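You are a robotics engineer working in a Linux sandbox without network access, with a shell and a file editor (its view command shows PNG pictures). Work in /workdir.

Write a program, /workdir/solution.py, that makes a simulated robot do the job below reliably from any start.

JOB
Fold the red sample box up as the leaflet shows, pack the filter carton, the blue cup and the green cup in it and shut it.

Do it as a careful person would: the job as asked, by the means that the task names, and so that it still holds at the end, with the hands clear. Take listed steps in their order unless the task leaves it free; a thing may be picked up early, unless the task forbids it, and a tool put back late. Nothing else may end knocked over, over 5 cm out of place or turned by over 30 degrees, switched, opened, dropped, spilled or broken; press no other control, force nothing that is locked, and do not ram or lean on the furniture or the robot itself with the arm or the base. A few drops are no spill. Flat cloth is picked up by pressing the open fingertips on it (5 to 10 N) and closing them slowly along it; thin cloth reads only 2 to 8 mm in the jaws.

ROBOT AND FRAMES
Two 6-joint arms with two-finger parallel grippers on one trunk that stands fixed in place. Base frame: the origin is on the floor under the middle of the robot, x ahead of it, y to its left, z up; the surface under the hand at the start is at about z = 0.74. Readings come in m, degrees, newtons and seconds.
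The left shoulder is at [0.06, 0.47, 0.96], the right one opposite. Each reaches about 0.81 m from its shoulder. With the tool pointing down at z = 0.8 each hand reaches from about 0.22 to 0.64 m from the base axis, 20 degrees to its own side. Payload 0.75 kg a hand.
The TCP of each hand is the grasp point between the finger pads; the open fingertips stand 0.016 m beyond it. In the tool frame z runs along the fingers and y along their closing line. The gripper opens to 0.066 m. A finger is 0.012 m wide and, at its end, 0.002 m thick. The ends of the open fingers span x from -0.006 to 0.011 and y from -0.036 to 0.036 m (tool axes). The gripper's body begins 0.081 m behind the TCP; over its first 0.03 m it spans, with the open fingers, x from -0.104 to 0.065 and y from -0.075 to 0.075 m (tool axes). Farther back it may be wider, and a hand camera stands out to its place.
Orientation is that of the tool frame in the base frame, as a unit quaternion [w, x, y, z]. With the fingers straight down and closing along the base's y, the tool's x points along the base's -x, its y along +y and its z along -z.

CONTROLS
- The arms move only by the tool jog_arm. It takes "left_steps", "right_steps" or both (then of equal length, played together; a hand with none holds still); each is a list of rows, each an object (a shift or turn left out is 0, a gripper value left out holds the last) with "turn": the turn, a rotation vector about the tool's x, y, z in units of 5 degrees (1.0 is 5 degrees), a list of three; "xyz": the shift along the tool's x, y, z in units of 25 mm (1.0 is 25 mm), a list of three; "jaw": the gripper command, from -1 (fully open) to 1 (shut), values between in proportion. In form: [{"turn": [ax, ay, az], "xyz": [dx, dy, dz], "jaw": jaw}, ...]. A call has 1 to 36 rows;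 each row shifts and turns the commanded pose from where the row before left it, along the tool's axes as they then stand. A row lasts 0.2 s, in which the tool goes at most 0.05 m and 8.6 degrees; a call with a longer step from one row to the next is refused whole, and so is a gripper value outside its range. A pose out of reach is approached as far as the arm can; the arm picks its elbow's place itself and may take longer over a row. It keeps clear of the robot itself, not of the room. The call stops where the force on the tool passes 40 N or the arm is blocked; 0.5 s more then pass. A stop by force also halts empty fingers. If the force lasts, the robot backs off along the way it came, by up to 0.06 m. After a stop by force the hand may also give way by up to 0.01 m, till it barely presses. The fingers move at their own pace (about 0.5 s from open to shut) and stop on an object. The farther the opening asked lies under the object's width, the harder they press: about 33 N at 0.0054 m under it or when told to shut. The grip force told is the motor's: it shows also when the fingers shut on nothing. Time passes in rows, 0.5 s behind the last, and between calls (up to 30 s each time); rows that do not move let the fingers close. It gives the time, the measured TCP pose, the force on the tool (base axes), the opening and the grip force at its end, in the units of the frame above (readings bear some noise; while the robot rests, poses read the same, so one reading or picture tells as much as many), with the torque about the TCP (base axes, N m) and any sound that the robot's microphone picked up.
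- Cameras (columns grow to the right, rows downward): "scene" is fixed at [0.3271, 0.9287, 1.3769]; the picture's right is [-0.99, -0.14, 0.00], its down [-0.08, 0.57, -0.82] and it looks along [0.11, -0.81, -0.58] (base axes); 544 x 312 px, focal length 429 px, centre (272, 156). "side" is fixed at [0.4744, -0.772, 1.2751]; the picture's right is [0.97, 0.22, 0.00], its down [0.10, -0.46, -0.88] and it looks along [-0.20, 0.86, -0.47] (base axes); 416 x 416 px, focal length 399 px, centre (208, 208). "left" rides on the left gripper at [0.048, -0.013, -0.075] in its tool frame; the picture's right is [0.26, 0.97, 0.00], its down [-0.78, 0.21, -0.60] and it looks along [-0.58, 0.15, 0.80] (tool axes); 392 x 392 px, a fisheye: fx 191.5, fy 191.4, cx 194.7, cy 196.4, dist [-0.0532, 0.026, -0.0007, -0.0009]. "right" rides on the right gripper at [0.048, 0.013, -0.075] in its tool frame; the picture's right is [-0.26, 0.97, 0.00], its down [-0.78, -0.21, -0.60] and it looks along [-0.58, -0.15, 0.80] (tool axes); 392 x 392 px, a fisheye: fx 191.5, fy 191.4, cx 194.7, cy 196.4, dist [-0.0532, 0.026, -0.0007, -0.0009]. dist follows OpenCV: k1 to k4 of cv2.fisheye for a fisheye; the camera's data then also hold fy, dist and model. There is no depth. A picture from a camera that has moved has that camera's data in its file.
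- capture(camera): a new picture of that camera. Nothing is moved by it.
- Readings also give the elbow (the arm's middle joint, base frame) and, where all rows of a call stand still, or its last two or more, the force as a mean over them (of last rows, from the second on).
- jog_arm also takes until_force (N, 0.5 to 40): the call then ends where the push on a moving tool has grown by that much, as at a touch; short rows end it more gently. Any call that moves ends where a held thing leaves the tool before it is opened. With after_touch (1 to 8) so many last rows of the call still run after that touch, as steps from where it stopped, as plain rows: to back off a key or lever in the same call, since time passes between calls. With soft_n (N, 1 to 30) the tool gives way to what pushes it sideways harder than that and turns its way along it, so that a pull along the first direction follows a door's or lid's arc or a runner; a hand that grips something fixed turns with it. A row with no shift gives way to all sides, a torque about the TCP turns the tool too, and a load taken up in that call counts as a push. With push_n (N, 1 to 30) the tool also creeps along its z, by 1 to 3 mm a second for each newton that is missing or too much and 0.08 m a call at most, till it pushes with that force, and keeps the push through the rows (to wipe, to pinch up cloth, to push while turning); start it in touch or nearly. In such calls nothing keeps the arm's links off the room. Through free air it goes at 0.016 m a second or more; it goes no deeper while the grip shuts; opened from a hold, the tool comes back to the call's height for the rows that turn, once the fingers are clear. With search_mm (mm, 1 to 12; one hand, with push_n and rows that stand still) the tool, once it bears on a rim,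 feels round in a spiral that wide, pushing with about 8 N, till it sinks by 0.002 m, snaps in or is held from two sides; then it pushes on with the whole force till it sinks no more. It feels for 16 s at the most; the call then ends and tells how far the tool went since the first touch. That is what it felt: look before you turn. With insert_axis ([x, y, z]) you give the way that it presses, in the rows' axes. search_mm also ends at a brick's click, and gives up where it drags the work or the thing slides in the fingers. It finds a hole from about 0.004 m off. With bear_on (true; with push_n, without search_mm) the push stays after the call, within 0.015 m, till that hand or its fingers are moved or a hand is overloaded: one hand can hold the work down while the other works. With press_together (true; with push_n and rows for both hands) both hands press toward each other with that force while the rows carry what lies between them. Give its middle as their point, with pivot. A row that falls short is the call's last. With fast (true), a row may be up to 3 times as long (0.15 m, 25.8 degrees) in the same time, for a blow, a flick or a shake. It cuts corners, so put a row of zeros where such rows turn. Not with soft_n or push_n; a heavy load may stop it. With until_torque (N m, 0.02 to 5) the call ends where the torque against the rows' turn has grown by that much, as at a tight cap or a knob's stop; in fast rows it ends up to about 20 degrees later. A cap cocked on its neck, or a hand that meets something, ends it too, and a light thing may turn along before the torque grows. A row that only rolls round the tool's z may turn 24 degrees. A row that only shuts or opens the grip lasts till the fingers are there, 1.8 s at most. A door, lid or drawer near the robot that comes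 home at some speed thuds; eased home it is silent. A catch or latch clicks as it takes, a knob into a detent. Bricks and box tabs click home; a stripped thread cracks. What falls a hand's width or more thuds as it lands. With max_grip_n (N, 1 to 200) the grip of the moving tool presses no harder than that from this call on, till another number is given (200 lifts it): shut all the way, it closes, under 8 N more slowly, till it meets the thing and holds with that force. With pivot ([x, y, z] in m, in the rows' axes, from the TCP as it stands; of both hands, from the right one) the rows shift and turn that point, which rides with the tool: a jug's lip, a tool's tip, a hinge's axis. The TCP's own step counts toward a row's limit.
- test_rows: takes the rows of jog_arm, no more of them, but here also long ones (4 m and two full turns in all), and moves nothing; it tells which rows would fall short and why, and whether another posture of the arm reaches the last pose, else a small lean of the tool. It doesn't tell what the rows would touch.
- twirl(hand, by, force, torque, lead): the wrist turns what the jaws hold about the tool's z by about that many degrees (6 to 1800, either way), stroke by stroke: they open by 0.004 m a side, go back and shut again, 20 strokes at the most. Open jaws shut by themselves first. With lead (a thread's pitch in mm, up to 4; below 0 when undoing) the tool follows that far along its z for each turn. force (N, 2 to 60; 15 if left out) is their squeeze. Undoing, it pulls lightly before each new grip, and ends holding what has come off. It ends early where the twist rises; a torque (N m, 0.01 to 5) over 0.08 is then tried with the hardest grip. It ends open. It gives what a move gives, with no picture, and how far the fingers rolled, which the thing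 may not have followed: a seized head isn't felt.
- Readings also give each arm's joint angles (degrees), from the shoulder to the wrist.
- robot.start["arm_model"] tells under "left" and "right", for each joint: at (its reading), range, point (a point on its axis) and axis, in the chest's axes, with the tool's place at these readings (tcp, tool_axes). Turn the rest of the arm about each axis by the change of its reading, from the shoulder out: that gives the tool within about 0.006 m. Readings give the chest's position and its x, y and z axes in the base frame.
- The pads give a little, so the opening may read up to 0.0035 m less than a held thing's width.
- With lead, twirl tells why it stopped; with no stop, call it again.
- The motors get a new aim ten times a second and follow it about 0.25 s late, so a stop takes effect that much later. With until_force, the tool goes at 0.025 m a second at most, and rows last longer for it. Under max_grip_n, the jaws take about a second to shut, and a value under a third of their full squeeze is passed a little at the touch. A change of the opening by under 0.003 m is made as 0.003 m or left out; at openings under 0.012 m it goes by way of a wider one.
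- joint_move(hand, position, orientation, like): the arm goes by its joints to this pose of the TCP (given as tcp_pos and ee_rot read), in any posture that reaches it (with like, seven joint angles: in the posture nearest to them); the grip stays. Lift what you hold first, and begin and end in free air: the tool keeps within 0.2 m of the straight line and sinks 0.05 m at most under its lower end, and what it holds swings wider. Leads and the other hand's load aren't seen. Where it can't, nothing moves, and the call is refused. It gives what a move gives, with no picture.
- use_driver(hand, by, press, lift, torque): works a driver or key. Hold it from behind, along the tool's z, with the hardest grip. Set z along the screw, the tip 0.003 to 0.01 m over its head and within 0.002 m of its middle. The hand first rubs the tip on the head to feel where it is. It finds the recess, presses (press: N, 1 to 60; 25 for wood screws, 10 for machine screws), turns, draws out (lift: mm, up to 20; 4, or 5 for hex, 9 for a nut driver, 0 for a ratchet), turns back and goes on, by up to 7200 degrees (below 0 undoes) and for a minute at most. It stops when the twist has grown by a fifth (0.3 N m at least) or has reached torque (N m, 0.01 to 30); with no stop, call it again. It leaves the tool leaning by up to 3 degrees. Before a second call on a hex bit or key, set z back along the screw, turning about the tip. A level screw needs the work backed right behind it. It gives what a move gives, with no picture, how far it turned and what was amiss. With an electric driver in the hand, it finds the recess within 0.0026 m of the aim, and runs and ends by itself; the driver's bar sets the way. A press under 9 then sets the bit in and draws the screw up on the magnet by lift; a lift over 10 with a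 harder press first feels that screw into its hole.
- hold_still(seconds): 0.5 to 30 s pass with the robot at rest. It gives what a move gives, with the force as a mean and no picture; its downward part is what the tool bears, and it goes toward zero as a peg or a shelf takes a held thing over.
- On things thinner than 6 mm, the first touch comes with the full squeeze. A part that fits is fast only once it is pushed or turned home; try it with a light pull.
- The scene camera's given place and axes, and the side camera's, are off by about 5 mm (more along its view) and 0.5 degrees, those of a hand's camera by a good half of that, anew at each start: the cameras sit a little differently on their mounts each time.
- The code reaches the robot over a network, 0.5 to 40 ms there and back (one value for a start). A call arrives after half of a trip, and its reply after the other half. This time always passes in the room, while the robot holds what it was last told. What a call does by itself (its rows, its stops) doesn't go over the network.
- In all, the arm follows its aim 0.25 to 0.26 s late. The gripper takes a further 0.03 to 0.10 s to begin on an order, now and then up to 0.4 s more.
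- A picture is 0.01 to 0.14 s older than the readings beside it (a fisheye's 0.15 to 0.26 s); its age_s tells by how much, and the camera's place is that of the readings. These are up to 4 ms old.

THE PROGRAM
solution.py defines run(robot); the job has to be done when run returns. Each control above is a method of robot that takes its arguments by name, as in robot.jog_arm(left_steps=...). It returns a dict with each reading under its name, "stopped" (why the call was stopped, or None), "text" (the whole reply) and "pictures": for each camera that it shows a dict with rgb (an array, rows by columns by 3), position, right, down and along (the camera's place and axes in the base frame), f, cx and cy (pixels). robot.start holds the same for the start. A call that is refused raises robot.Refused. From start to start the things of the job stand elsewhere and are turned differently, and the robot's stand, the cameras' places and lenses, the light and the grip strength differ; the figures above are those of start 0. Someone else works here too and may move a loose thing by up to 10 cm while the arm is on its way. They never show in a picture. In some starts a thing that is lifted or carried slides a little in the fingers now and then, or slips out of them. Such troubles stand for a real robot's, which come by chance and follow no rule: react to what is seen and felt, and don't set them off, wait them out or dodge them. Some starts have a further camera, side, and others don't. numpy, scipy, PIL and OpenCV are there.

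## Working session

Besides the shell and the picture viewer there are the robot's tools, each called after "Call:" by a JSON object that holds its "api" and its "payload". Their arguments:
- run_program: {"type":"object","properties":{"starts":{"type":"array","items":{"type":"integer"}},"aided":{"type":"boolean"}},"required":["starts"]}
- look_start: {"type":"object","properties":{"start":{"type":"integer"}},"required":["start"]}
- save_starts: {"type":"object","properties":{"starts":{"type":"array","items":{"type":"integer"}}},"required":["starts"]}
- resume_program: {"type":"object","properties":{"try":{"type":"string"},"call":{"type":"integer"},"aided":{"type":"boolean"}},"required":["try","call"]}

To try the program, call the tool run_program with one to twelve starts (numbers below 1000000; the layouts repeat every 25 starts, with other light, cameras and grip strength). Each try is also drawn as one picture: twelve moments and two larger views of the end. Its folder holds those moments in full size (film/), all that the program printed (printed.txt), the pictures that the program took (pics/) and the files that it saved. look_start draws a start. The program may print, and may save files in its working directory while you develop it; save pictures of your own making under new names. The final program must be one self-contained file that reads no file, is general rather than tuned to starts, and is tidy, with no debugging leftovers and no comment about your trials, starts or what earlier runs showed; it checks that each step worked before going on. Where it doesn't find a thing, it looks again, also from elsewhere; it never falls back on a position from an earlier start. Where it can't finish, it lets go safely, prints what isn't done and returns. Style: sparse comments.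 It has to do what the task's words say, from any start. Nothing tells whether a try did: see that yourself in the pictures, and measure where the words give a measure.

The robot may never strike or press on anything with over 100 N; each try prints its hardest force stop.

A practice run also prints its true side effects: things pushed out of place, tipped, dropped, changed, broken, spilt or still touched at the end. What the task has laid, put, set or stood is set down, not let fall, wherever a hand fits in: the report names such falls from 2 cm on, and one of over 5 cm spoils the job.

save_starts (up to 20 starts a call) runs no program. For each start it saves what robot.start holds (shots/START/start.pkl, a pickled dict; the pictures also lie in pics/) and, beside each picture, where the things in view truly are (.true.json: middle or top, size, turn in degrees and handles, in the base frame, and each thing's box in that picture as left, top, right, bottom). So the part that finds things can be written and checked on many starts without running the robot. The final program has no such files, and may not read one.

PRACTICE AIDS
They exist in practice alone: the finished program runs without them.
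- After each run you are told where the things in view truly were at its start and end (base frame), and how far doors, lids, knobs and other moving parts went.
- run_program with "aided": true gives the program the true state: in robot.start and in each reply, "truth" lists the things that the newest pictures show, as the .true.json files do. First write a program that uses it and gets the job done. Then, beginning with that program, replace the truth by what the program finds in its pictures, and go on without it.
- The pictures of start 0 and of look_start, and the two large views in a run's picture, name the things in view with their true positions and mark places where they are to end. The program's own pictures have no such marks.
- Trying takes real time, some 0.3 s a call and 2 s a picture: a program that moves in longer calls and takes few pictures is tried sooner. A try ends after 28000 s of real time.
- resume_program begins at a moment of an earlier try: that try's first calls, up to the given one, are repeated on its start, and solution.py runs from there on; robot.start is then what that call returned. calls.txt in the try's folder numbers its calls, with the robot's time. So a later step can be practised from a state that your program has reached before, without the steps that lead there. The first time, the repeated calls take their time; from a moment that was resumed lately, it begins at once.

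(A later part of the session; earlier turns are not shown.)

```bash
cd /workdir; cat src/e_robot.py
```

```text
# ---------------------------------------------------------------- moving

PLATE = vec(-300, -700, 767), vec(186, 700, 843)
TALL = 270.0
ATTEMPTS = 5
ASTRAY = vec(0.9, 2.4, 1.7, 1.8, 1.5, 2.2)


class Stopped(Failed):
    pass


class Hands:
    """Both arms, what stands round them, and moves that keep clear of it."""

    def __init__(self, robot):
        self.robot, self.sounds = robot, ''
        self.left, self.right = self.arms = [Arm(name, robot.start) for name in SIGN]
        self.box, self.items = Box(380, -60, 0), {name: Item(name) for name in SIZES}
        self.obstacles, self.in_hand, self.holder = None, None, self.left
        self.lens = {name: Camera(picture) for name, picture in robot.start['pictures'].items()}
        self.fixed = {name: np.zeros(6) for name in self.lens if name not in SIGN}  # each fixed camera's correction

    def other(self, arm):
        return self.left if arm is self.right else self.right

    def take(self, reply):
        for arm in self.arms:
            arm.read(reply)
        self.sounds += str(reply.get('heard') or '')
        return reply

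    def wait(self, seconds):
        self.take(self.robot.hold_still(seconds=seconds))

    def picture(self, name):
        camera = Camera(self.robot.capture(camera=name)['pictures'][name])
        if name in SIGN:
            camera.p, camera.R = getattr(self, name).camera_pose()
        else:
            camera.move(self.fixed[name])
        return camera

    def pictures(self):
        self.wait(0.5)
        return [self.picture(name) for name in (*self.fixed, *SIGN)]

    def send(self, steps, rest=0, **options):
        """Plays each arm's steps (joints, opening, push, point pushed with), then rest rows that stand still."""
        steps = {arm: s + [s[-1]] * rest for arm, s in steps.items()}
        done, count = 0, len(next(iter(steps.values())))
        for _ in range(30):
            rows = {arm.name + '_steps': [arm.row(*step) for step in s[done:done + 36]] for arm, s in steps.items()}
            reply = self.take(self.robot.jog_arm(**rows, **options))
            stopped = reply['stopped']
            if 'out of reach' in reply['text']:
                for arm in steps:
                    arm.restart()
                raise Stopped('a hand does not reach')
            if stopped:
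                # A stop drops the commands of both arms. Card that gives way in the jaws causes one, too.
                steps = {arm: steps.get(arm) or [(arm.aim, arm.gap, arm.push, arm.at)] * count for arm in self.arms}
                for arm in self.arms:
                    arm.restart()
                if 'left the tool' not in stopped or any(arm.carrying for arm in self.arms):
                    break
            done += max(int(re.search(r'row (\d+)', stopped + ' row 1')[1]) - 1, 0) if stopped else 36
            if done >= count:
                return
        raise Stopped(stopped)

    def move(self, paths, pace=12, rest=0):
        """Takes each arm straight through its list of ways, pace mm a row."""
        steps = {arm: [(arm.aim, arm.gap, arm.push)] for arm in paths}
        for ways in zip(*paths.values()):
            legs = [(arm, way, *arm.pose(steps[arm][-1][0]), *steps[arm][-1][1:3]) for arm, way in zip(paths, ways)]
            n = max(max(1, np.linalg.norm(way.tcp - p) / pace, np.linalg.norm(rotvec(R.T @ way.R)) / 5,
                        np.linalg.norm(way.push - push) / 4) for _, way, p, R, _, push in legs)
            for t in np.linspace(0, 1, int(np.ceil(n)) + 1)[1:]:
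                for arm, way, p, R, gap, push in legs:
                    turn, point = R @ rot(rotvec(R.T @ way.R) * t), p + R @ way.at
                    q = arm.joints(point + (way.point - point) * t - turn @ way.at, turn)
                    opening = gap if way.gap is None else gap + (way.gap - gap) * t
                    steps[arm].append((q, opening, push + (way.push - push) * t, way.at))
        self.send({arm: s[1:] for arm, s in steps.items()}, rest)

    def grip(self, arm, gap, force=200):
        self.send({arm: [(arm.aim, gap, arm.push, arm.at)]}, 2, max_grip_n=force)

    def settle(self, arm, within=1.0):
        for _ in range(4):
            if np.linalg.norm(arm.pose()[0] - arm.pose(arm.aim)[0]) < within:
                break
            arm.correct()
            self.send({arm: [(arm.aim, arm.gap)]}, 1)

    def room_distance(self, points):
        near = block_distance(points, *PLATE)
        beside = map_coordinates(self.obstacles, ((points - GROUND[0, 0])[..., :2] / CELL).T, order=1, mode='nearest')
        near = np.minimum(near, np.maximum(beside.T, points[..., 2] - TABLE - TALL))
        for name, item in self.items.items():
            if name != self.in_hand:
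                near = np.minimum(near, item.distance(points))
        return near

    def clearance(self, arm, q):
        points, other = arm.body(q), self.other(arm)
        return min(points[:, 2].min() - TABLE, self.room_distance(points).min(), self.box.distance(points).min(),
                   apart((*arm.pose(q), arm.gap), (*other.pose(other.aim), other.gap)))

    def travel(self, arm, way, rest=0):
        """Through free air to a way, by the joints and over whatever lies between."""
        if way.gap is not None and way.gap < arm.gap:
            arm.gap = way.gap
        ends = [arm.pose(arm.aim), (way.tcp, way.R)]
        home = unit((shoulder(arm.side) - way.tcp) * [1, 1, 0])
        best, route = -np.inf, None
        for shift in (0 * Z, 40 * Z, 80 * Z, 140 * Z, 80 * Z + 80 * home, 200 * Z + 60 * home):
            stops = [arm.aim, *(arm.joints(p + shift, R) for p, R in ends), arm.joints(*ends[1])]
            path = np.vstack([np.linspace(a, b, 2 + int(self.rows_between(arm, a, b)))[1:]
                              for a, b in zip(stops, stops[1:]) if abs(b - a).max() > 1e-3] or [stops[-1]])
            room = np.array([self.clearance(arm, q) for q in [arm.aim, *path]])
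            places = np.array([arm.pose(q)[0] for q in [arm.aim, *path]])
            need = np.minimum(*(room[end] + np.linalg.norm(places - places[end], axis=1) / 4 for end in (0, -1)))
            score = (room - np.minimum(need, 22)).min() - 5 * max(0, 15 - path[:, 2].min())
            if score > best:
                best, route = score, path
            if score > -2:
                break
        if best < -2: log('TIGHT', arm.name, best)
        steps = [(q, arm.gap) for q in route]
        if way.gap is not None and way.gap != arm.gap:
            steps += [(route[-1], way.gap)] * 3
        self.send({arm: steps}, rest)
        if (abs(arm.q - arm.aim) > ASTRAY).any():
            self.align(arm, arm.aim)
        elif way.tcp[2] < TABLE + 190:
            arm.learn()

    def align(self, arm, q):
        """Sets the arm's command anew: rows are relative, so one that fell short shifts all later ones."""
        p, R = forward(arm.side, q - arm.middle)
        self.take(self.robot.joint_move(hand=arm.name, position=(p / 1000).tolist(), like=arm.readings,
                                        orientation=np.roll(Rotation.from_matrix(R).as_quat(), 1).tolist()))
        arm.restart()
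        arm.sent, arm.aim = q - arm.middle, q

    @staticmethod
    def rows_between(arm, a, b):
        v = np.array([jacobian(arm.side, q) @ (b - a) for q in (a, (a + b) / 2, b)])
        return max(np.linalg.norm(v[:, :3], axis=1).max() / 30, np.linalg.norm(v[:, 3:], axis=1).max() / 6.5,
                   abs(b - a).max() / 7)

    def park(self, arm):
        self.travel(arm, Way(vec(290, 310 * arm.side, 950), tool(-70 * arm.side, 22), gap=OPEN))

    def let_go(self):
        """Takes the hands off whatever they touch, the one that holds the box last; an item in the jaws is set down."""
        for arm in self.arms:
            arm.restart()
        for arm in (self.other(self.holder), self.holder):
            p, R = arm.pose()
            if arm.carrying and arm.width > 25:
                with contextlib.suppress(Stopped):
                    self.move({arm: [Way(p + Z * (TABLE + 12 - arm.where(tip(0, 0))[2]), R)]}, 4)
            if arm.carrying:
                self.items[self.in_hand].pose, self.in_hand, arm.carrying = None, None, False
            self.grip(arm, min(max(arm.width + 12, 24), OPEN))
            p, R = arm.pose()
            self.move({arm: [Way(p - 45 * R[:, 2] + 10 * Z, R)]}, 8)
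            self.say('backed', arm)
            self.park(arm)
            self.align(arm, arm.aim)
            self.say('parked', arm)

    def rate(self, arm, ways, beside=(), clear=False, floor=-np.inf):
        """The least room that the ways leave to the joints' limits, the surroundings, the other hand and (clear) the box."""
        joints = np.array([arm.joints(way.tcp, way.R) for way in ways])
        room = min(30, 2 * min(map(slack, joints)), 120 - abs(np.diff(joints, axis=0)).max(initial=0))
        for way in ways:
            if room > floor:
                gap = way.gap or 0.0
                points = way.tcp + hull(gap) @ way.R.T
                room = min(room, self.room_distance(points).min(), points[hull(gap)[:, 2] < -40, 2].min() - TABLE,
                           *(apart((way.tcp, way.R, gap), (w.tcp, w.R, w.gap or 0.0)) for w in beside))
                if clear and way is ways[0]:
                    edges = folded(self.box.stacked(), OWNER, EDGE)
                    edges = edges[edges[:, 2] > way.point[2] + 8]
                    room = min(room, 2 * self.box.distance(points[points[:, 2] > way.point[2] + 15]).min(),
                               2 * tool_distance((edges - way.tcp) @ way.R, gap).min(initial=30))
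        return room

    def choose(self, arm, plan, *options, beside=(), clear=False, enough=30):
        """Of the plan's options, each in order of preference, those that leave most room."""
        best, choice = -np.inf, None
        for index in sorted(itertools.product(*(range(len(o)) for o in options)), key=sum):
            values = [o[i] for o, i in zip(options, index)]
            if enough - sum(index) > best:
                room = min(enough, self.rate(arm, plan(*values), beside, clear, best + sum(index))) - sum(index)
                if room > best:
                    best, choice = room, values
        log('choice', arm.name, choice, best)
        return choice


# ---------------------------------------------------------------- looking

VIEWS = ((-50, 0, 0), (-75, 15, 70), (-50, 30, 110), (-30, 10, -40), (-85, 35, -90), (-85, 15, -130))


class Eyes(Hands):
    def view_of(self, arm, R, points, heights):
        """A clear pose, turned as R, from which the hand's camera sees most of the points."""
        camera = copy.copy(self.lens[arm.name])
        centre, best, choice = points.mean(0), -np.inf, None
        for dx, dy, z in itertools.product(range(-200, 121, 40), range(-80, 241, 40), heights):
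            way = Way(vec(centre[0] + dx, centre[1] + dy * arm.side, TABLE + z), R, gap=OPEN)
            camera.p, camera.R = way.tcp + R @ arm.mount[0], R @ arm.mount[1]
            pixels = camera.project(points)
            seen = camera.covers(pixels, 15) & ((pixels[:, 1] < 140) | (abs(pixels[:, 0] - 195) < 60))
            score = (seen * np.minimum(1, 230 / np.linalg.norm(points - camera.p, axis=1)) ** 2).mean()
            if score > max(best, 0) and slack(arm.joints(way.tcp, R)) >= 0 and self.clearance(arm, arm.joints(way.tcp, R)) > 35:
                best, choice = score, way
        return choice

    def views(self, points, turns=VIEWS[:1], heights=(170, 210)):
        """Each hand's pictures of the points, with its joint readings."""
        shots = []
        for arm in self.arms:
            for azimuth, tilt, roll in turns:
                way = self.view_of(arm, tool(azimuth * arm.side, tilt, roll * arm.side), points, heights)
                if way:
                    self.travel(arm, way, rest=3)
                    shots.append((arm, arm.q, self.picture(arm.name)))
            self.park(arm)
        return shots

    def look(self, *unsure, span=120, guesses=({},), more=()):
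        """Updates the items, the box's pose and the unsure creases; returns how far the box was from where it was thought."""
        cameras = [*more, *self.pictures()]
        for name, item in self.items.items():
            item.locate(cameras, self.in_hand == name)
        box, seen = self.box, follow([Sight(camera) for camera in cameras], self.box, unsure, span, guesses)
        if seen is None:
            raise Failed('the box is not to be seen')
        change, box.pose, box.angles = seen.pose - box.pose, seen.pose, seen.angles
        return np.linalg.norm(change * (1, 1, 2))

    def check(self, *unsure):
        """A last look before touching the box."""
        if self.look(*unsure, span=16) > 14:
            raise Failed('the box has moved')

    def seek(self, item):
        ring = np.c_[COMPASS.T * 120, np.full(24, TABLE)]
        for spot in (self.box.pose * (1, 1, 0), (430, -380, 0), (430, 240, 0)):
            if item.pose is None:
                item.locate([shot[2] for shot in self.views(ring + spot)])
        if item.pose is None:
            raise Failed(f'the {item.name} is not to be seen')

    def inspect(self, creases):
        """A thorough look from both sides, taking nothing for granted about the creases."""
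        guesses = [{}] + [dict.fromkeys(creases, angle) for angle in (0.0, 50.0, 89.0) if creases]
        with contextlib.suppress(Failed):
            self.look(*creases, guesses=guesses)
        shots = self.views(folded(self.box.stacked(), *FACES), VIEWS[:2])
        self.look(*creases, guesses=guesses, more=[shot[2] for shot in shots])
        for item in self.items.values():
            self.seek(item)

    def find_blank(self, cameras):
        self.box.pose = search_pose([Sight(camera) for camera in cameras], Box(380, -60, 0), vec(220, 280, 80))
        self.obstacles = map_obstacles(cameras, self.box, self.items.values())

    def calibrate(self, shots):
        """Fits the arms' errors and the blank's pose to the hands' pictures; tells whether they agree."""
        fingers = {}
        for arm in self.arms:
            cameras = [camera for a, _, camera in shots if a is arm]
            if len(cameras) < 3:
                return False
            move, firmness = arm.fit_fingers(cameras)
            fingers[arm] = move, weights(firmness, vec(0.4, 0.4, 0.4, 0.1, 0.1, 0.1))
        for search in (10, 3):
            views = []
            for arm, q, camera in shots:
                camera.p, camera.R = arm.camera_pose(q)
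                found = sight_blank(camera, self.box, search)
                if found:
                    camera.move(found[0])
                    views.append((arm, q, (self.box.local(camera.p), self.box.R.T @ camera.R),
                                  weights(found[1], vec(0.4, 0.4, 0.4, 0.08, 0.08, 0.08))))
            self.box.pose, misfits = fit_arms(self.arms, views, fingers, self.box.pose)
        log('cal', self.box.pose, misfits)
        return all(sum(view[0] is arm and misfit < 6 for view, misfit in zip(views, misfits)) >= 3 for arm in self.arms)

    def align_cameras(self, before, after):
        """Corrects the fixed cameras by the blank's outline; tells whether it lay still between their pictures."""
        rim, moves = self.box.world(RIM), {}
        for name, first, last in zip(self.fixed, before, after):
            found = [sight_blank(camera, self.box, 2, (1, 0.6)) for camera in (first, last)]
            if all(found):
                moves[name] = found[1][0]
                if abs(first.project(rim, found[0][0]) - last.project(rim, found[1][0])).mean() > 0.6:
                    return False
        log('fixed', *moves.items())
        if moves:
            self.fixed = moves
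        return bool(moves)

    def survey(self):
        """Finds the flat blank and measures the errors of the arms and the cameras against its outline."""
        self.find_blank(self.lens.values())
        for arm in self.arms:
            self.align(arm, arm.q)
        for _ in range(ATTEMPTS):
            try:
                for arm in self.arms:
                    arm.offsets = np.zeros(18)
                    self.park(arm)
                before = self.pictures()
                self.find_blank(before)
                shots = self.views(self.box.world(RIM), VIEWS, (110, 150))
                if self.calibrate(shots) and self.align_cameras(before, self.pictures()):
                    break
            except Stopped:
                self.let_go()
        else:
            raise Failed('the flat blank could not be measured')
        cameras = [shot[2] for shot in shots] + self.pictures()
        for item in self.items.values():
            item.locate(cameras)
        self.obstacles = map_obstacles(cameras, self.box, self.items.values())
        for item in self.items.values():
            self.seek(item)
```

```bash
cd /workdir; cat src/c_arm.py src/z_dev.py
```

```text
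# ---------------------------------------------------------------- the arms

OPEN = 66.0
DEAD_BAND = vec(0.12, 0.8, 0.43, 0.2, 0.22, 0.15)
SAG = vec(0, 1.0, 0.5, 0, 0, 0)
CLOSE_ENOUGH = vec(0.07, 0.08, 0.1, 0.3, 0.17, 0.5)
GIVE = vec(0.7, 0.2, 0.2, 0.3, 0.05, 0.3)  # degrees for each N m
BLOCKS = np.array([((-22, -78, -95), (22, 78, -70)), ((40, -28, -95), (65, 28, -70)),
                   ((-120, -21, -135), (-35, 21, -90)), ((-35, -35, -230), (35, 35, -95))])
FINGER = np.array([(-68, -27, 7, 30, 28), (-28, -16, 4, 20, 22), (16.2, 0, 0, 10, 2)])  # z, least x and y, most x and y
FINGER_EDGES = (([(-1.2, 33.3, 11.7), (-15.9, 37, -30.3)], (-1, -1, 0)),
                ([(1.9, 33, 14.7), (6.9, 33, 14.7)], (0, -1, 1)),
                ([(9.6, 37, 11.7), (15, 46.3, -13.3)], (1, 0, 0.5)))


def tip(finger=0, gap=OPEN):
    """The end of the finger on the tool's +y or -y side, or (0) the middle between them."""
    return vec(4.5, finger * (gap / 2 + 1), 16.2)


@functools.lru_cache(None)
def finger_points(finger, gap, spacing):
    """Points on the four edges of a finger, in the tool frame."""
    rings = [[(x, finger * (gap / 2 + y), z) for x in (x0, x1) for y in (y0, y1)] for z, x0, y0, x1, y1 in FINGER[::-1]]
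    return np.vstack([rings[0]] + [along(edge, spacing)[0] for edge in zip(*rings)])


@functools.lru_cache(None)
def hull(gap):
    """Points on the outside of the gripper, in the tool frame."""
    points = [*finger_points(1, gap, 10), *finger_points(-1, gap, 10)]
    for low, high in BLOCKS:
        axes = [np.linspace(a, b, 2 + (b - a) // 30) for a, b in zip(low, high)]
        points += list(np.stack(np.meshgrid(*axes), -1).reshape(-1, 3))
    return np.array(points)


def tool_distance(points, gap):
    """How far points, given in the tool frame, lie outside the gripper."""
    x, y, z = points.T
    x0, y0, x1, y1 = (np.interp(z, FINGER[:, 0], limits) for limits in FINGER[:, 1:].T)
    finger = block_distance(np.c_[x, abs(y) - gap / 2, z], np.c_[x0, y0, 0 * z - 68], np.c_[x1, y1, 0 * z + 16.2])
    return np.min([finger, *(block_distance(points, *block) for block in BLOCKS)], axis=0)


class Way:
    """A pose to pass: the tool's point `at` lies at p. push is a force to exert there, gap the jaws' opening."""

    def __init__(self, p, R, at=(0, 0, 0), push=(0, 0, 0), gap=None):
        self.at, self.R, self.push, self.gap = vec(*at), R, vec(*push), gap
        self.tcp = p - R @ self.at

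    @property
    def point(self):
        return self.tcp + self.R @ self.at

    def shifted(self, shift, push=(0, 0, 0)):
        return Way(self.point + shift, self.R, self.at, push, self.gap)

    def swung(self, hinge, turn):
        return Way(hinge + rot(turn) @ (self.point - hinge), rot(turn) @ self.R, self.at, self.push, self.gap)


class Arm:
    def __init__(self, name, reply):
        self.name, self.side = name, SIGN[name]
        self.offsets = np.zeros(18)  # of the joints, the shoulder's place and turn, the camera's place and turn
        self.gap, self.middle, self.holding, self.carrying = OPEN, SAG.copy(), None, False
        self.read(reply)
        p, R = forward(self.side, self.q)
        camera = Camera(reply['pictures'][name])
        self.mount = vec(48.1, -12.8 * self.side, -74.9), R.T @ camera.R
        self.restart()

    def read(self, reply):
        turn = Rotation.from_quat(np.roll(reply[self.name + '_ee_rot'], -1)).as_matrix()
        self.q = inverse(self.side, np.array(reply[self.name + '_tcp_pos']) * 1000, turn)
        self.readings, self.force = reply[self.name + '_joint angles'], np.array(reply[self.name + '_force'])
        self.width = reply[self.name + '_gripper_width'] * 1000

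    def restart(self):
        self.sent, self.aim = self.q, self.q
        self.heading, self.run, self.push, self.at = np.zeros(6), np.zeros(6), np.zeros(3), np.zeros(3)

    def pose(self, q=None, offsets=None):
        """Where the TCP truly is at these joint readings."""
        o = self.offsets if offsets is None else offsets
        p, R = forward(self.side, (self.q if q is None else q) + o[:6])
        lean, pivot = rot(o[9:12]), shoulder(self.side)
        return lean @ (p - pivot) + pivot + o[6:9], lean @ R

    def joints(self, p, R):
        o = self.offsets
        lean, pivot = rot(o[9:12]), shoulder(self.side)
        return inverse(self.side, (p - pivot - o[6:9]) @ lean + pivot, lean.T @ R) - o[:6]

    def camera_pose(self, q=None, offsets=None):
        o = self.offsets if offsets is None else offsets
        p, R = self.pose(q, o)
        return p + R @ (self.mount[0] + o[12:15]), R @ rot(o[15:]) @ self.mount[1]

    def where(self, at):
        p, R = self.pose()
        return p + R @ at

    def body(self, q):
        p, R = self.pose(q)
        return p + hull(self.gap) @ R.T

    def row(self, q, gap, push=np.zeros(3), at=np.zeros(3)):
        """The next row toward joint readings q, led by what friction, sag and the push will take off it."""
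        step, self.aim, self.gap, self.push, self.at = q - self.aim, q, gap, push, at
        self.heading = np.clip(self.heading + step / 0.08, -1, 1)
        self.run = np.where(self.run * step >= 0, self.run + step, step)
        torque = np.degrees(jacobian(self.side, q, at)[:3].T @ push) / 1000
        p0, R0 = forward(self.side, self.sent)
        self.sent = q + DEAD_BAND * self.heading - self.middle + GIVE * torque
        p, R = forward(self.side, self.sent)
        return {'xyz': (R0.T @ (p - p0) / 25).tolist(), 'turn': (rotvec(R0.T @ R) / 5).tolist(),
                'jaw': float(1 - 2 * self.gap / OPEN)}

    def learn(self):
        """After a move through free air: where the joints come to rest beside their aim."""
        rest = np.clip(self.q - self.sent + DEAD_BAND * self.heading, SAG - 1, SAG + 1)
        self.middle += 0.3 * (rest - self.middle) * (abs(self.run) > 0.5)

    def correct(self):
        """Leads the joints on that rest beside their aim, and lets friction hold the others."""
        miss = self.q - self.aim
        off = abs(miss) > CLOSE_ENOUGH
        self.middle = np.clip(self.middle + miss * off * 0.35, SAG - 1, SAG + 1)
        self.heading = -np.sign(miss) * off

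    def fit_fingers(self, cameras):
        """The camera's shift on its mount, from where the open fingers stand in its pictures."""
        light = np.percentile([c.rgb.max(2) for c in cameras], 75, axis=0).astype(np.float32)
        dark = -np.log(cv2.GaussianBlur(light, (0, 0), 0.7) + 10)
        camera = copy.copy(cameras[0])
        camera.p, camera.R = self.mount
        points, ways, out = [], [], []
        for flip in (vec(1, 1, 1), vec(1, -1, 1)):
            for (a, b), side in FINGER_EDGES:
                points += list(np.linspace(a, b, 8) * flip)
                ways += [unit(np.subtract(b, a)) * flip] * 8
                out += [side * flip] * 8
        points, ways, out = np.array(points), np.array(ways), np.array(out)
        shifts = np.stack(np.meshgrid(*[np.arange(-9, 9.1, 1.5)] * 3), -1).reshape(-1, 1, 3)
        pixels, n = camera.project(points - shifts), normals(camera, points, ways, out)[1]
        contrast = np.clip(sample(dark, pixels - 2 * n) - sample(dark, pixels + 2 * n), 0, 0.5)
        move = np.r_[shifts[contrast.sum(1).argmax(), 0], 0, 0, 0]
        for reach in (4, 3, 2):
            pixels, n = normals(camera, points, ways, out, move)
            edge, drop = find_drops(dark, pixels, n, reach)
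            move, firmness = robust_step(lambda m: ((camera.project(points, m) - edge) * n).sum(1)[drop > 0.15],
                                         move, reach / 4, vec(3, 3, 3, 0.3, 0.3, 0.3))
        return move, firmness


def apart(a, b):
    """The room between two grippers, each given as TCP, axes and opening."""
    room = np.inf
    for (p, R, gap), (other, turn, opening) in ((a, b), (b, a)):
        points = (other + hull(opening) @ turn.T - p) @ R
        jaws = [((-w, -gap / 2 - d, low), (w, gap / 2 + d, high)) for w, d, low, high in ((28, 28, -70, -20), (17, 17, -20, 16))]
        room = min(room, *(block_distance(points, *np.array(block)).min() for block in [*BLOCKS, *jaws]))
    return room - 6


def slack(q):
    """How many degrees the joints are inside their comfortable range."""
    return min(q[2] - 32, 150 - q[2], 130 - abs(q[3]), q[4] - 14, 118 - q[4], 168 - abs(q[5]), 64 - q[1])


def weights(firmness, slack):
    """Turns an error into standard deviations, given how firmly it was measured and the model's own slack."""
    return np.linalg.cholesky(np.linalg.inv(np.linalg.inv(firmness + 1e-6 * np.eye(6)) + np.diag(slack ** 2))).T


OFFSET_SIZES = 2 * vec(0.7, 0.5, 0.5, 3, 3, 3, 3, 3, 2, 0.25, 0.25, 0.01, 3, 3, 3, 0.3, 0.3, 0.3)


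def fit_arms(arms, views, fingers, pose):
    """Fits the arms' offsets and the blank's pose to views: (arm, readings, camera in the box frame, weights)."""
    def residual(x):
        offsets, box = dict(zip(arms, x[:36].reshape(2, 18))), Box(*pose + x[36:])
        out = [W @ (offsets[arm][12:] - move) for arm, (move, W) in fingers.items()]
        for arm, q, (p, R), W in views:
            cp, cR = arm.camera_pose(q, offsets[arm])
            out.append(W @ np.r_[cp - box.world(p), rotvec(cR @ (box.R @ R).T)])
        return np.concatenate(out)
    x = np.r_[arms[0].offsets, arms[1].offsets, 0, 0, 0]
    for scale in (20, 6, 2):
        x, _ = robust_step(residual, x, scale, np.r_[OFFSET_SIZES, OFFSET_SIZES, 50, 50, 50], 2)
    arms[0].offsets, arms[1].offsets = x[:36].reshape(2, 18)
    return pose + x[36:], np.linalg.norm(residual(x)[12:].reshape(-1, 6), axis=1)


# ================================================================ development harness
import pickle, base64, zlib, time, io, traceback
LOG = open('log.txt', 'w'); REC = []; TRUTH = {}; JOB = []; FAULTS = {}
def log(*a):
    f = lambda x: np.round(x, 1).tolist() if isinstance(x, (np.ndarray, float, np.floating)) else x
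    print(*[f(x) for x in a], file=LOG, flush=True)
SHORT = {'front wall': 'front', 'wall top': 'top', 'inner wall': 'inner', 'back wall': 'back', 'lid': 'lid', 'lid flap': 'flap'}
for _n, _s in SIGN.items():
    SHORT.update({_n + ' side': ('side', _s), _n + ' front ear': ('front ear', _s), _n + ' back ear': ('back ear', _s), _n + ' lid wing': ('wing', _s)})
def wrap(a): return (a + 180) % 360 - 180
def abbr(k): return k if isinstance(k, str) else ''.join(w[0] for w in k[0].split()) + 'LR'[k[1] < 0]
class Proxy:
    def __init__(s, r, n=0, names=None): s.r, s.n, s.start, s.Refused = r, n, r.start, r.Refused; s.note(r.start); s.start_names = names or list(r.start['pictures'])
    def note(s, rep):
        s.t = rep.get('time_s', getattr(s, 't', 0))
        for t in rep.get('truth') or []: TRUTH[t['name']] = dict(t, n=s.n)
    def __getattr__(s, k):
        def f(**a):
            if k == 'joint_move': log('align', a['hand'], [f.name for f in traceback.extract_stack()][-5:-2], *([JOB[0].__dict__[a['hand']].q - JOB[0].__dict__[a['hand']].aim] if JOB else []))
            s.n += 1; rep = getattr(s.r, k)(**a); s.note(rep); s.last = rep
            if rep.get('stopped'): log('STOP', rep['stopped'][:150])
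            if rep.get('heard'): log('HEARD', rep['heard'])
            if 'out of reach' in rep.get('text', ''): log('SHORT', s.n, [f.name for f in traceback.extract_stack()][-5:-2], re.findall(r'(\w+) hand out of reach.*\((row.*)', rep['text']), len(a.get('left_steps') or a.get('right_steps') or []))
            return rep
        return f
def true_angles(): return {SHORT[n[15:]]: t['now'] for n, t in TRUTH.items() if n[15:] in SHORT and 'now' in t}
def true_pose():
    b = TRUTH['red sample box']; return vec(b['centre'][0] * 1000, b['centre'][1] * 1000, wrap(b['yaw'] + 90))
def freeze(o):
    class P(pickle.Pickler):
        def persistent_id(s, x):
            if isinstance(x, Proxy): return 'robot'
            if isinstance(x, type) and globals().get(x.__name__) is x and x.__module__ == Proxy.__module__: return 'class ' + x.__name__
    f = io.BytesIO(); P(f).dump(o); return base64.b64encode(zlib.compress(f.getvalue())).decode()
def thaw(txt, robot):
    class U(pickle.Unpickler):
        def persistent_load(s, k): return robot if k == 'robot' else globals()[k[6:]]
    return U(io.BytesIO(zlib.decompress(base64.b64decode(txt)))).load()
class Dev(Job):
    gauge = np.zeros(3); tag = ''; in_hand = None
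    holder = property(lambda s: s.__dict__.get('_h', s.left), lambda s, v: s.__dict__.__setitem__('_h', v))
    def say(s, tag, *arms):
        a = true_angles(); o = []
        for arm in arms:
            at = arm.at; p, R = arm.pose(arm.aim); o += [arm.name[0], 'aim', s.box.local(p + R @ at), 'err', (arm.where(at) - p - R @ at) @ s.box.R, 'F', (arm.force @ s.box.R).round(), 'w', round(arm.width, 1)]
        d = true_pose() + s.gauge - s.box.pose if TRUTH else np.zeros(3); b = TRUTH.get('red sample box', {})
        ch = {k: v for k, v in a.items() if abs(v - s.__dict__.setdefault('said', {}).get(k, 0)) > 0.6}; s.said.update(ch)
        log(f'[{s.robot.t:.0f}]', tag, *o, ' '.join(f'{abbr(k)}={v:.0f}' for k, v in ch.items()), *(['box', d.round()] if abs(d).max() > 1.5 else []), *(['tilt', b.get('tilt'), b['centre'][2]] if b.get('tilt') else []))
        for key in FAULTS:
            if key in (tag, f'{s.step}{tag}'):
                FAULTS[key] -= 1
                if FAULTS[key] == 0: raise Failed('INJECTED ' + key)
    record = True; step = 0
    def errors(s):
        if not TRUTH: return []
        e = s.box.pose - true_pose() - s.gauge; e[:2] = e[:2] @ s.box.R[:2, :2]; a = true_angles(); o = ['err', e]
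        o += [f'{abbr(k)}={v:.0f}({a[k]:.0f})' for k, v in s.box.angles.items() if k in a and (abs(v - a[k]) > 6 or k in s.unsure)]
        for n, i in s.items.items():
            d = None if i.pose is None else i.pose[:2] - vec(*TRUTH[n]['centre'][:2]) * 1000 - s.gauge[:2] if n in TRUTH else np.zeros(2)
            if d is None or abs(d).max() > 7: o += [n[:5], d, i.error]
        return o
    def look(s, *a, **k):
        s.unsure = a; s.tag = [f.name for f in traceback.extract_stack() if f.name not in ('look', 'check')][-1]
        try: d = super().look(*a, **k)
        except Failed: log(f'[{s.robot.t:.0f}] LOST', s.tag, *s.errors()); raise
        log(f'[{s.robot.t:.0f}] look', s.tag, f'd={d:.0f}', *(s.errors() or [s.box.pose, *[f'{abbr(k)}={s.box.angles[k]:.0f}' for k in a]])); return d
    def work(s, first=0, last=99, marks=True):
        items = s.items; s.items = {n: Item(n) for n in SIZES}
        for n, i in s.items.items(): i.pose = items[n].pose if n in items and items[n].pose is not None else np.zeros(3)
        steps = list(s.steps()); s.items = items
        for i, (what, *step) in enumerate(steps):
            if first <= i <= last:
                if marks: s.mark(str(i))
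                s.step = i; log('STEP', i, what); s.ensure(*step); s.say('done')
        s.mark(str(last + 1))
    def picture(s, name):
        camera = super().picture(name)
        if s.record: REC.append(dict(q=[a.q for a in s.arms], cam=name, tag=s.tag, camera=dict(camera.__dict__), truth=dict(TRUTH), angles=true_angles(), pose=true_pose() + s.gauge if TRUTH else None, belief=(s.box.pose.copy(), dict(s.box.angles)), gaps=[a.width for a in s.arms], unsure=s.__dict__.get('unsure'), offsets=[a.offsets for a in s.arms], gauge=s.gauge, time=s.robot.t, items={n: i.pose for n, i in s.items.items()}))
        return camera
    def snap(s, tag): s.tag = tag; s.pictures()
    def survey(s):
        s.tag = 'survey'; s.unsure = ()
        if DROP_SIDE(s.robot.start): s.fixed.pop('side', None); s.lens.pop('side', None); log('NO SIDE')
        super().survey()
        if TRUTH: s.gauge = s.box.pose - true_pose(); log('gauge', s.gauge, *s.errors())
    def mark(s, name):
        log('MARK', name, s.robot.n)
        for c in s.lens.values(): c.rgb = np.zeros_like(c.rgb)
        open(f'state_{name}.txt', 'w').write(repr((s.robot.n, freeze((s.__dict__, TRUTH)), s.robot.start_names)))
def DROP_SIDE(start): return int(start['pictures']['scene']['rgb'].sum()) % 2
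def run(robot):
    t0 = time.time(); job = None
    global STATE, STAGE
    if STATE:
        STATE, STAGE = STATE[min(STATE, key=lambda t: abs(t - robot.start['time_s']))]
        robot = Proxy(robot, STATE[0], STATE[2]); job = Test.__new__(Test); d, T = thaw(STATE[1], robot); job.__dict__.update(d); T.update(TRUTH); TRUTH.update(T)
    else: job = Test(Proxy(robot))
    JOB.append(job)
    try: job.test(STAGE)
    except Exception: log(*[l.strip()[:160] for l in traceback.format_exc().split('\n') if 'File' in l and 'line' in l or 'Error' in l or 'Failed' in l or 'Refused' in l][1:]); job.snap('error')
    finally:
        pickle.dump(REC, open('rec.pkl', 'wb')); log('END', job.robot.n, job.robot.t, 'real', round(time.time() - t0))
```

```bash
cd /workdir; for d in runs/08[2-8]_start*; do awk -v d=$(basename $d) '/^STEP /{s=$2} (s==4||s==5)&&/ pressed /{match($0,/err \[[^]]*\]/); e=substr($0,RSTART,RLENGTH); match($0,/F \[[^]]*\]/); f=substr($0,RSTART,RLENGTH); printf "\n%s S%s %s %s ->", d, s, e, f} (s==4||s==5)&&/ (prising|spanned) /{match($0,/F \[[^]]*\]/); f=substr($0,RSTART+3,RLENGTH-4); split(f,a,","); printf " %d", a[3]; if(match($0,/s[LR]=[0-9]+/)){printf "(%s)", substr($0,RSTART+3,RLENGTH-3)}} (s==4||s==5)&&/^STOP/{printf " STOP"}' $d/log.txt; done | sed 's/\.0//g' | cut -c1-190
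```

```text
083_start1 S4 err [-0.7, -1.3, -0.3] F [-6, -9, 23] -> 22 12(2) 10(3) 10(5) 10(8) 10(12) 9(16) 5(25) 4(14)
083_start1 S5 err [-1.2, -0.9, -0.3] F [-2, -2, 25] -> 25 25(1) 23(2) 22(4) 22(7) 20(12) 21(16) 16(25) 15(41)
083_start31 S4 err [-1.3, -0.2, -0.2] F [-4, -8, 26] -> 25 12(2) 13 12(4) 13(7) 11(11) 10(16) 7(25) STOP -4(7)
083_start31 S4 err [0.3, -0.9, 0.3] F [0, -1, 20] -> 23 8(10) 11(12) 9(14) 10(17) 9(21) 9(26) 6(35) 6(51)
083_start31 S5 err [-1.1, -0.3, -0.3] F [-2, -1, 26] -> 26 21(1) 21(2) 22(4) 21(7) 23(12) 20(16) 15(24) 2(5)
083_start31 S5 err [-1.6, -0.9, -0.5] F [-4, -4, 27] -> 27 23(5) 23(7) 23(9) 23(12) 24(16) 20(21) 17(30) 14(46)
083_start33 S4 err [-0.2, -0.6, 0.5] F [-2, -4, 24] -> 25 11(1) 12(2) 12(4) 10(7) 11(11) 9(16) 7(25) 4(40) STOP
083_start33 S4 err [-0.2, -0.3, 0.6] F [1, 2, 26] -> 25 13(16) 12(17) 12(19) 11(22) 11(26) 10(31) 6(40) 6(58)
083_start33 S5 err [0.5, 1.8, 0] F [-2, -1, 25] -> 24 21(1) 22(2) 19(4) 22(7) 19(12) 18(16) 15(24) 14(40)
083_start34 S4 err [-0.2, 0.5, 0.4] F [-4, -7, 28] -> 27 12(1) 12(2) 10(4) 11(7) 11(11) 8(16) 7(25) STOP -3(8)
083_start34 S4 err [0.5, -0.3, 0.4] F [1, 2, 22] -> STOP
083_start34 S4 err [-0.1, -1, 0.5] F [-10, -16, 24] -> 23 9(11) 9(12) 8(14) 9(17) 8(21) 7(26) 4(36) 6(50)
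083_start34 S5 err [-0.7, 0.1, 0.3] F [3, 0, 28] -> 27 24(1) 25(2) 23(4) 24(7) 24(12) 23(16) 18(25) 13(40)
083_start37 S4 err [-0.2, -0.7, -0.2] F [-3, -6, 22] -> 22 9(2) 10(3) 11(4) 11(8) 12(12) 10(16) 7(25) 1(11)
083_start37 S4 err [0.3, -0.6, -0.2] F [-5, -6, 21] -> 22 10(14) 10 9(16) 10(20) 10(23) 10(28) 4(38) 4(56)
083_start37 S5 err [0.2, -1.8, 0.2] F [-0, -1, 26] -> 24 22(1) 22(2) 22(4) 21(8) 22(12) 20(17) 17(26) 14(41)
083_start38 S4 err [0.6, -0.2, 0.5] F [-3, -5, 23] -> 24 12(2) 12 10(5) 11(8) 11(12) 9(16) 6(25) STOP -9(5)
083_start38 S4 err [-0.8, -0.8, 0.3] F [-2, -5, 24] -> 24 10(9) 13(10) 12(12) 11(15) 11(18) 11(23) 8(32) 4(48)
083_start38 S5 err [-0.7, 0.2, 1] F [-2, -1, 24] -> 25 24 22(2) 22(4) 22(7) 24(12) 21(17) 18(25) 15(41) STOP
083_start5 S4 err [-0.2, -1.8, 0.3] F [-6, -12, 24] -> 24 12(2) 9(2) 12(4) 10(8) 10(11) 8(16) 2(5)
083_start5 S4 err [-1.3, -2.3, 0.4] F [-8, -14, 23] -> 22 9(7) 11(8) 10(10) 10(13) 10(17) 7(22) 7(31) 6(47)
083_start5 S5 err [-1.8, -2.2, 0.1] F [1, 1, 27] -> 28 23(1) 26(2) 23(4) 21(7) 21(11) 20(16) 17(25) 13(40)
083_start7 S4 err [-0.8, 0, 1.3] F [-8, -17, 24] -> 24 12(2) 10(3) 10(5) 10(8) 10(12) 8(17) 0(4)
083_start7 S4 err [-0.1, 0.5, 0.8] F [-2, -2, 24] -> 24 10(6) 11(7) 9(9) 9(12) 9(16) 10(21) 6(30) 5(48)
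083_start7 S5 err [-1.7, -1.4, 0.7] F [0, 0, 29] -> STOP
083_start7 S5 err [-1.7, -1.3, 0.5] F [-7, -7, 28] -> 32 30(1) 27(2) 22(4) 24(8) 23(12) 22(16) 19(25) 16(40)
087_start1 S4 err [0, -1.2, -0.2] F [-6, -10, 21] -> 20 10(2) 10(2)
087_start1 S4 err [-0.3, -1.2, -0.3] F [3, 3, 19] -> 22 6(2) 8
087_start1 S4 err [-0, -1.3, -0.3] F [0, 1, 24] -> 23 10(2) 10(3) 9(5) 9(8) 9(12) 9(17) 5(26) 2(10)
087_start1 S4 err [-0.7, -0.2, -0.5] F [1, 2, 21] -> 22 8(8) 9(9) 8(11) 8(14) 7(18) 6(23) 6(33) 6(50)
087_start1 S5 err [-0.5, 0, -0.4] F [-2, -3, 28] -> 27 23(1) 23(2) 21(4) 20(7) 21(12) 20(16) 17(25) 14(41)
087_start10 S4 err [-1.5, -0.8, 1.2] F [-6, -8, 25] -> 26 14(1) 12(2) 13(4) 11(7) 11(11) 9(16) 7(25) STOP -3(10)
087_start10 S4 err [-0.5, -1.7, 1.2] F [-8, -14, 25] -> 25 11(14) 12(14) 13(16) 11(20) 11(24) 10(29) 5(38) 7(57)
087_start10 S5 err [-0.4, -0.5, 1.2] F [-2, -0, 29] -> 30 28(1) 24(2) 26(4) 25(7) 25(12) 23(17) 18(25) 16(41)
087_start33 S4 err [-1, -1.2, 0.8] F [-2, -6, 24] -> 25 12(1) 11(2) 12(4) 9(7) 9(11) 10(16) 6(25) STOP -5(8)
087_start33 S4 err [1, -0.7, 0.8] F [-8, -15, 22] -> 22 8(10) 10 10(12) 8(16) 9(20) 8(25) 5(34) 7(51)
087_start33 S5 err [-0.9, -1.2, -0.1] F [-2, -1, 25] -> 24 21(1) 22(2) 22(4) 19(7) 19(11) 17(16) 14(26) 14(41)
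087_start34 S4 err [-0.5, -1.3, 0.3] F [-0, 1, 26] -> 26 12(1) 14(3) 13(5) 14(8) 13(12) 12(17) 8(26) 1(8)
087_start34 S4 err [0.4, 0.7, 0.1] F [-3, -4, 21] -> 23 11(11) 13 13(13) 10(16) 11(20) 7(25) 8(34) 4(51)
087_start34 S5 err [-1.1, -0.5, 0.3] F [-1, -2, 30] -> 29 25(1) 28(2) 26(4) 28(7) 25(12) 23(17) 21(25) 18(40)
087_start38 S4 err [0.7, 0.3, 0.4] F [4, 9, 22] -> 23 10(2) 11(3) 11(4) 9(8) 11(11) 11(16) 6(25) -1(6)
087_start38 S4 err [-0, 0.5, 0.3] F [-6, -8, 23] -> 24 12(8) 11(9) 11(11) 11(14) 9(18) 8(23) 5(32) 6(48)
087_start38 S5 err [0.2, 0.2, 0.7] F [-3, -2, 29] -> 28 24(1) 22(2) 23(4) 22(7) 22(12) 19(15) 17(24) 4(5)
087_start38 S5 err [-1, -1.8, 0.6] F [3, 1, 35] -> 31 27(6) 27(7) 24(9) 26(12) 25(16) 22(21) 20(30) 16(45)
087_start4 S4 err [-0.2, -0.3, 0.4] F [-2, -2, 24] -> 24 13(2) 13(3) 12(5) 12(8) 12(12) 10(17) 8(26) 0(9)
087_start4 S4 err [-0.7, -1.2, 0.1] F [-2, -4, 25] -> 26 12(10) 13(12) 12(14) 11(17) 12(21) 9(26) 8(35) 8(51)
087_start4 S5 err [-0.2, -0.3, 0.2] F [-6, -4, 27] -> 26 22(1) 22(2) 24(4) 22(7) 22(11) 18(16) 15(25) 15(40)
087_start43 S4 err [0.6, -0.8, 1.4] F [2, 4, 25] -> 25 11(2) 11 12(5) 11(8) 11(12) 9(16) 7(25) -2(6)
087_start43 S4 err [0.6, -0.2, 1.3] F [-4, -7, 25] -> 24 10(8) 11(9) 9(11) 10(14) 9(18) 7(23) 4(32) 6(49)
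087_start43 S5 err [-1.5, -1.9, 0.3] F [-3, -2, 29] -> STOP
087_start43 S5 err [0.7, -0.4, 0.3] F [-7, -6, 28] -> 26 23(1) 23(2) 21(4) 21(7) 22(11) 19(15) 17(24) 15(40)
087_start7 S4 err [0.2, -0.3, 1.2] F [-3, -4, 21] -> 25 13(2) 12(3) 11(5) 11(8) 12(11) 10(16) 6(25) STOP -4(8)
087_start7 S4 err [0.4, -0.4, 1.2] F [4, 8, 23] -> 23 9(10) 10(12) 9(14) 8(17) 8(20) 8(26) 6(36)
087_start7 S5 err [-2.4, -1.9, 0.5] F [-0, -1, 22] -> STOP
087_start7 S5 err [-1.6, -1.6, 0.1] F [-1, -2, 30] -> 29 26(1) 26(2) 25(5) 24(7) 23(12) 20(16) 19(25) 16(40)
088_start1 S4 err [0.3, -0.1, -0.5] F [-5, -8, 23] -> 22 11(1) 11(2) 11(4) 10(8) 11(11) 9(16) 6(25) 0(6)
088_start1 S4 err [-0.9, -1.4, -0.1] F [-8, -13, 22] -> 22 11(9) 10(10) 9(12) 10(15) 8(18) 6(24) 6(34)
088_start1 S4 err [-0.8, -2.1, -0.4] F [-3, -6, 22] -> 22 10(15) 8(16) 10(18) 9(21) 8(25) 8(30) 4(42) 6(60)
088_start1 S5 err [-2.7, -1.8, -0.4] F [-2, -3, 29] -> 26 20(1) 22(2) 22(4) 20(7) 20(12) 17(16) 14(25) 14(41)
088_start10 S4 err [0.1, -0.8, 1.9] F [-8, -16, 24] -> 25 13(1) 12(3) 11(5) 12(8) 12(12) 10(16) 7(25) 2(10)
088_start10 S4 err [-0.5, 0.1, 1.7] F [-6, -13, 23] -> 26 12(12) 12(12) 11(14) 10(18) 11(22) 9(27) 7(36) 6(53)
088_start10 S5 err [0.3, 1.2, 1.2] F [-7, -7, 26] -> 27 22(1) 22(2) 20(4) 22(7) 21(11) 21(16) 18(25) 15(40)
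088_start33 S4 err [-1.1, -1.8, 0.9] F [-9, -16, 25] -> 24 11(2) 11(2) 11(4) 10(8) 10(11) 9(16) 6(25) -1(7)
088_start33 S4 err [0.7, 1.5, 0.4] F [-2, -4, 22] -> 24 10(9) 10(9) 9(11) 10(14) 10(18) 7(23) 7(32) 6(49)
088_start33 S5 err [-2.8, -2.1, 0.2] F [-0, -1, 26] -> 24 24(1) 23 21(4) 22(7) 20(11) 19(16) 16(25) 13(41)
088_start38 S4 err [-0.2, -1.2, 0.6] F [-3, -8, 24] -> 24 13(2) 12 12(5) 12(8) 12(12) 11(16) 10(25) 0(9)
088_start38 S4 err [-0.9, -1.8, 0.4] F [-8, -13, 24] -> 26 14(11) 13 14(13) 12(16) 13(21) 11(26) 8(35) 7(52)
088_start38 S5 err [0.4, -1.1, 1.2] F [-2, -2, 30] -> STOP
088_start38 S5 err [-0.2, -0.7, 1.1] F [-4, -3, 31] -> STOP
088_start38 S5 err [-1.2, -1.9, 1.1] F [-2, -3, 37] -> STOP
088_start38 S5 err [-1, -0.1, 1.2] F [1, -1, 34] -> 32 28(1) 29(2) 25(4) 28(8) 23(12) STOP
088_start38 S5 err [-1.3, -1.6, 1.1] F [-6, -5, 27] -> 29 28(2) 26(3) 25(5) 26(8) 25(12) 23(18) 21(26) 20(41)
088_start43 S4 err [-0.6, 0.2, 1.2] F [-5, -10, 24] -> 22 12(2) 11 10(5) 9(8) 11(12) 9(16) 6(26) -2(6)
088_start43 S4 err [0.3, -0.1, 1.2] F [-7, -15, 23] -> 24 9(8) 10(10) 12(11) 9(14) 10(18) 9(23) 7(32) 5(48)
088_start43 S5 err [-0.6, -0.9, 0.3] F [-2, -2, 29] -> 27 21(1) 23(2) 24(4) 21(7) 21(11) 19(16) 16(25) 16(40)
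088_start7 S4 err [-0.1, -1, 0.9] F [-0, -0, 23] -> 24 10(2) 10(3) 10(5) 10(8) 9(12) 7(17) -2(5)
088_start7 S4 err [0.6, 0.2, 0.9] F [-10, -16, 24] -> 24 11(7) 11(8) 10(10) 10(13) 11(17) 9(22) 7(32)
088_start7 S4 err [0.8, 0.1, 0.7] F [-8, -13, 23] -> 23 11(14) 11(14) 9(17) 11(20) 9(24) 7(29) 4(38) 5(56)
088_start7 S5 err [-1.8, -1.5, 0.4] F [-1, -1, 29] -> 28 23(1) 24(2) 25(4) 24(7) 20(12) 18(16) 16(24) 16(40)
```

```bash
cd /workdir; W=200 ./S 088_start1 4; W=200 ./S 088_start7 4 'look|prised|TROUBLE|choice'; W=200 ./S 088_start10 21
```

```text
STEP 4 fold the left side
choice right [0,1] 21.0
[205] look prise d=0 err [0.3,0.5,0.7]
[212] pressed r err [0.3,-0.1,-0.5] F [-5,-8,23] w 55.7 
[218] spanned r err [0.6,-0.3,-0.5] F [-4,-7,22] w 51.4  box [1,2,-1]
[219] prising r err [0.2,0.5,-0.5] F [9,15,11] w 46.9 sL=1
[220] prising r err [-0,0.7,-0.3] F [7,14,11] w 44.4 sL=2
[220] prising r err [-0,0.5,-0.4] F [8,13,11] w 44.4 sL=4
[221] prising r err [-0,0.5,-0.5] F [8,14,10] w 44.4 sL=8
[222] prising r err [0.1,0.5,-0.9] F [8,12,11] w 44.4 sL=11
[223] prising r err [-0.1,0.4,-0.9] F [7,11,9] w 44.4 sL=16
[224] prising r err [-0,0.2,-1.4] F [9,11,6] w 44.4 sL=25
[225] prising r err [-4.1,-6.5,-8.8] F [3,2,-0] w 12.6 sL=6 box [-0,-2,0]
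[231] look prise d=9 err [0.2,1.5,0.2] sL=5(6)
[231] prised 
choice right [0,1] 24.3
[237] look prise d=1 err [0.1,0.9,0.3]
[245] pressed r err [-0.9,-1.4,-0.1] F [-8,-13,22] w 55.0 
[251] spanned r err [-0.8,-0.4,-0.3] F [-4,-5,22] w 50.2  box [-0,2,-0]
[252] prising r err [-1.4,1.1,0.1] F [5,8,11] w 43.7 sL=9
[253] prising r err [-1.3,1.2,0.1] F [8,14,10] w 43.6 sL=10
[254] prising r err [-1.4,1.2,0.2] F [8,15,9] w 43.6 sL=12
[255] prising r err [-1.3,0.9,-0.1] F [7,12,10] w 43.4 sL=15
[255] prising r err [-1.4,0.8,-0.1] F [7,12,8] w 43.4 sL=18
[256] prising r err [-1.4,0.8,-0.4] F [7,12,6] w 43.4 sL=24
[257] prising r err [-1.3,1.1,0.5] F [7,9,6] w 39.8 sL=34
[263] look prise d=3 err [-0.1,1.3,0.1] sL=8(13)
[263] prised sL=13
choice right [0,1] 25.4
[268] look prise d=1 err [-0.6,0.1,0.2]
[273] pressed r err [-0.8,-2.1,-0.4] F [-3,-6,22] w 55.9 
[278] spanned r err [-0.5,-1.6,-0.3] F [-3,-5,22] w 49.7  box [-0,2,-0]
[280] prising r err [-0.8,-1.1,-0.3] F [4,7,10] w 44.8 sL=15
[280] prising r err [-1,-1.1,-0.5] F [7,12,8] w 44.6 sL=16
[281] prising r err [-1,-1,-0.5] F [7,11,10] w 44.6 sL=18
[282] prising r err [-0.9,-0.8,-0.7] F [6,10,9] w 44.2 sL=21
[283] prising r err [-0.8,-1,-0.9] F [7,11,8] w 44.2 sL=25
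[284] prising r err [-0.7,-0.8,-1.5] F [7,10,8] w 44.2 sL=30
[285] prising r err [-0.8,-0.4,-0.1] F [8,10,4] w 40.1 sL=42
[287] prising r err [-0.5,-0.4,1.9] F [5,6,6] w 33.7 sL=60
[293] look prise d=2 err [-0.1,1.1,0.1] sL=25(29)
[293] prised sL=29
choice right [(0,-48,3.0),-100,28,-170] 27
[299] look press d=1 err [0.3,0.6,0.2]
[309] look fold_side d=1 err [0.2,0,0.3] sL=26(29)
[319] over l err [0.7,2.2,0.5] F [-9,21,8] w 40.3 sL=139 beL=-9 feL=-9
[337] look fold_side d=2 err [-0.5,-1.9,0.7] sL=80(84)
[337] done sL=84 beL=-0 feL=-0 box [0,2,-1]
MARK 5 234
choice right [0,1] 18.6
[196] look prise d=1 err [1.1,0.1,0.4]
[222] look prise d=14 err [0.5,0.1,0.8] sL=3(4)
[222] prised 
choice right [0,1] 21.1
[227] look prise d=0 err [0.7,0.2,0.8]
[250] look prise d=4 err [1.1,0.7,0.2] sL=8(11)
[250] prised sL=11
choice right [0,1] 21.7
[255] look prise d=0 err [1,0.5,0.2]
[282] look prise d=3 err [0.9,0.8,0.3] sL=22(26)
[282] prised sL=26
choice right [(0,-48,3.0),-100,28,-170] 27
[289] look press d=0 err [0.6,0.7,0.3]
[301] look fold_side d=1 err [1.3,0.1,0.3] sL=23(26)
[329] look fold_side d=2 err [0.8,-1.5,0.5] sL=83(84)
STEP 21 shut the lid
[1155] look clamp d=2 err [2.1,-1.2,0.5]
[1160] clamped l err [0.5,0.6,-0.4] F [-0,0,4] w 8.4 inner=93 box [0,2,-1]
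[1168] look slide d=1 err [2.4,-0.7,0.8]
[1175] look carry_lid d=1 err [1.8,-0.7,0.7] back=34(34) flap=72(68)
[1190] wedged r err [7.8,1.1,0.3] F [6,13,2] w 20.6 beL=88 back=34 lid=8 flap=140 box [-2,2,-1]
[1199] alone r err [2.2,1.8,2.1] F [2,10,-1] w 20.6 beL=90 back=90 beR=90 lid=10 flap=142 box [-2,2,-1]
[1207] down r err [0.2,0.6,-0.6] F [-6,8,-1] w 20.7 wR=87 lid=77 flap=143 box [-3,-1,-1]
choice left [-70,40,0,50] 0.0
TIGHT left -13.4
[1215] look shut d=4 err [1.7,-0.1,-0] lid=76(77) flap=130(143)
[1222] let go l err [-1,0.3,-3.4] F [3,1,4] w 0.0 wL=87 lid=79 flap=97 box [-2,-1,1]
[1244] home l err [-1.3,0.5,-3.4] F [-1,0,4] w 0.0 sL=90 lid=93 flap=88 box [-2,-1,1]
[1253] look shut d=4 err [4,-2,0] back=86(87) lid=86(84)
NOT DONE
[1259] backed r err [1.1,1.2,5.5] F [1,2,-5] w 65.7 back=87 sR=90 lid=84 flap=92 box [-2,4,-0]
[1261] parked r err [1,0.7,0.6] F [4,9,0] w 65.7  box [-2,4,-0]
[1264] backed l err [-0.2,-0.4,5.5] F [1,-0,-7] w 66.0  box [-2,4,-0]
[1266] parked l err [0.8,0.3,2.4] F [6,2,-2] w 66.0  box [-2,4,-0]
[1267] look inspect d=2 err [5.7,-1.6,0.7] back=84(87) lid=88(84) flap=57(92)
[1304] look inspect d=4 err [2.2,-1,0.5] back=87(87) lid=84(84) flap=70(92)
choice left [-70,40,0,50] 3.0
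TIGHT left -8.5
[1340] look shut d=2 err [1.1,0.2,0.2] lid=85(84) flap=70(92)
[1344] let go l err [-0.6,-1.5,-3.5] F [-0,-1,5] w 0.0 back=88 lid=89 flap=90
[1361] home l err [2.1,0.3,3.3] F [-3,-1,-1] w 0.0 lid=94 flap=86
[1370] look shut d=4 err [5.3,-1.1,0.3] back=83(88) lid=96(94)
[1370] done  box [-3,4,-0]
MARK 22 796
END 796 1369.5 real 841
```

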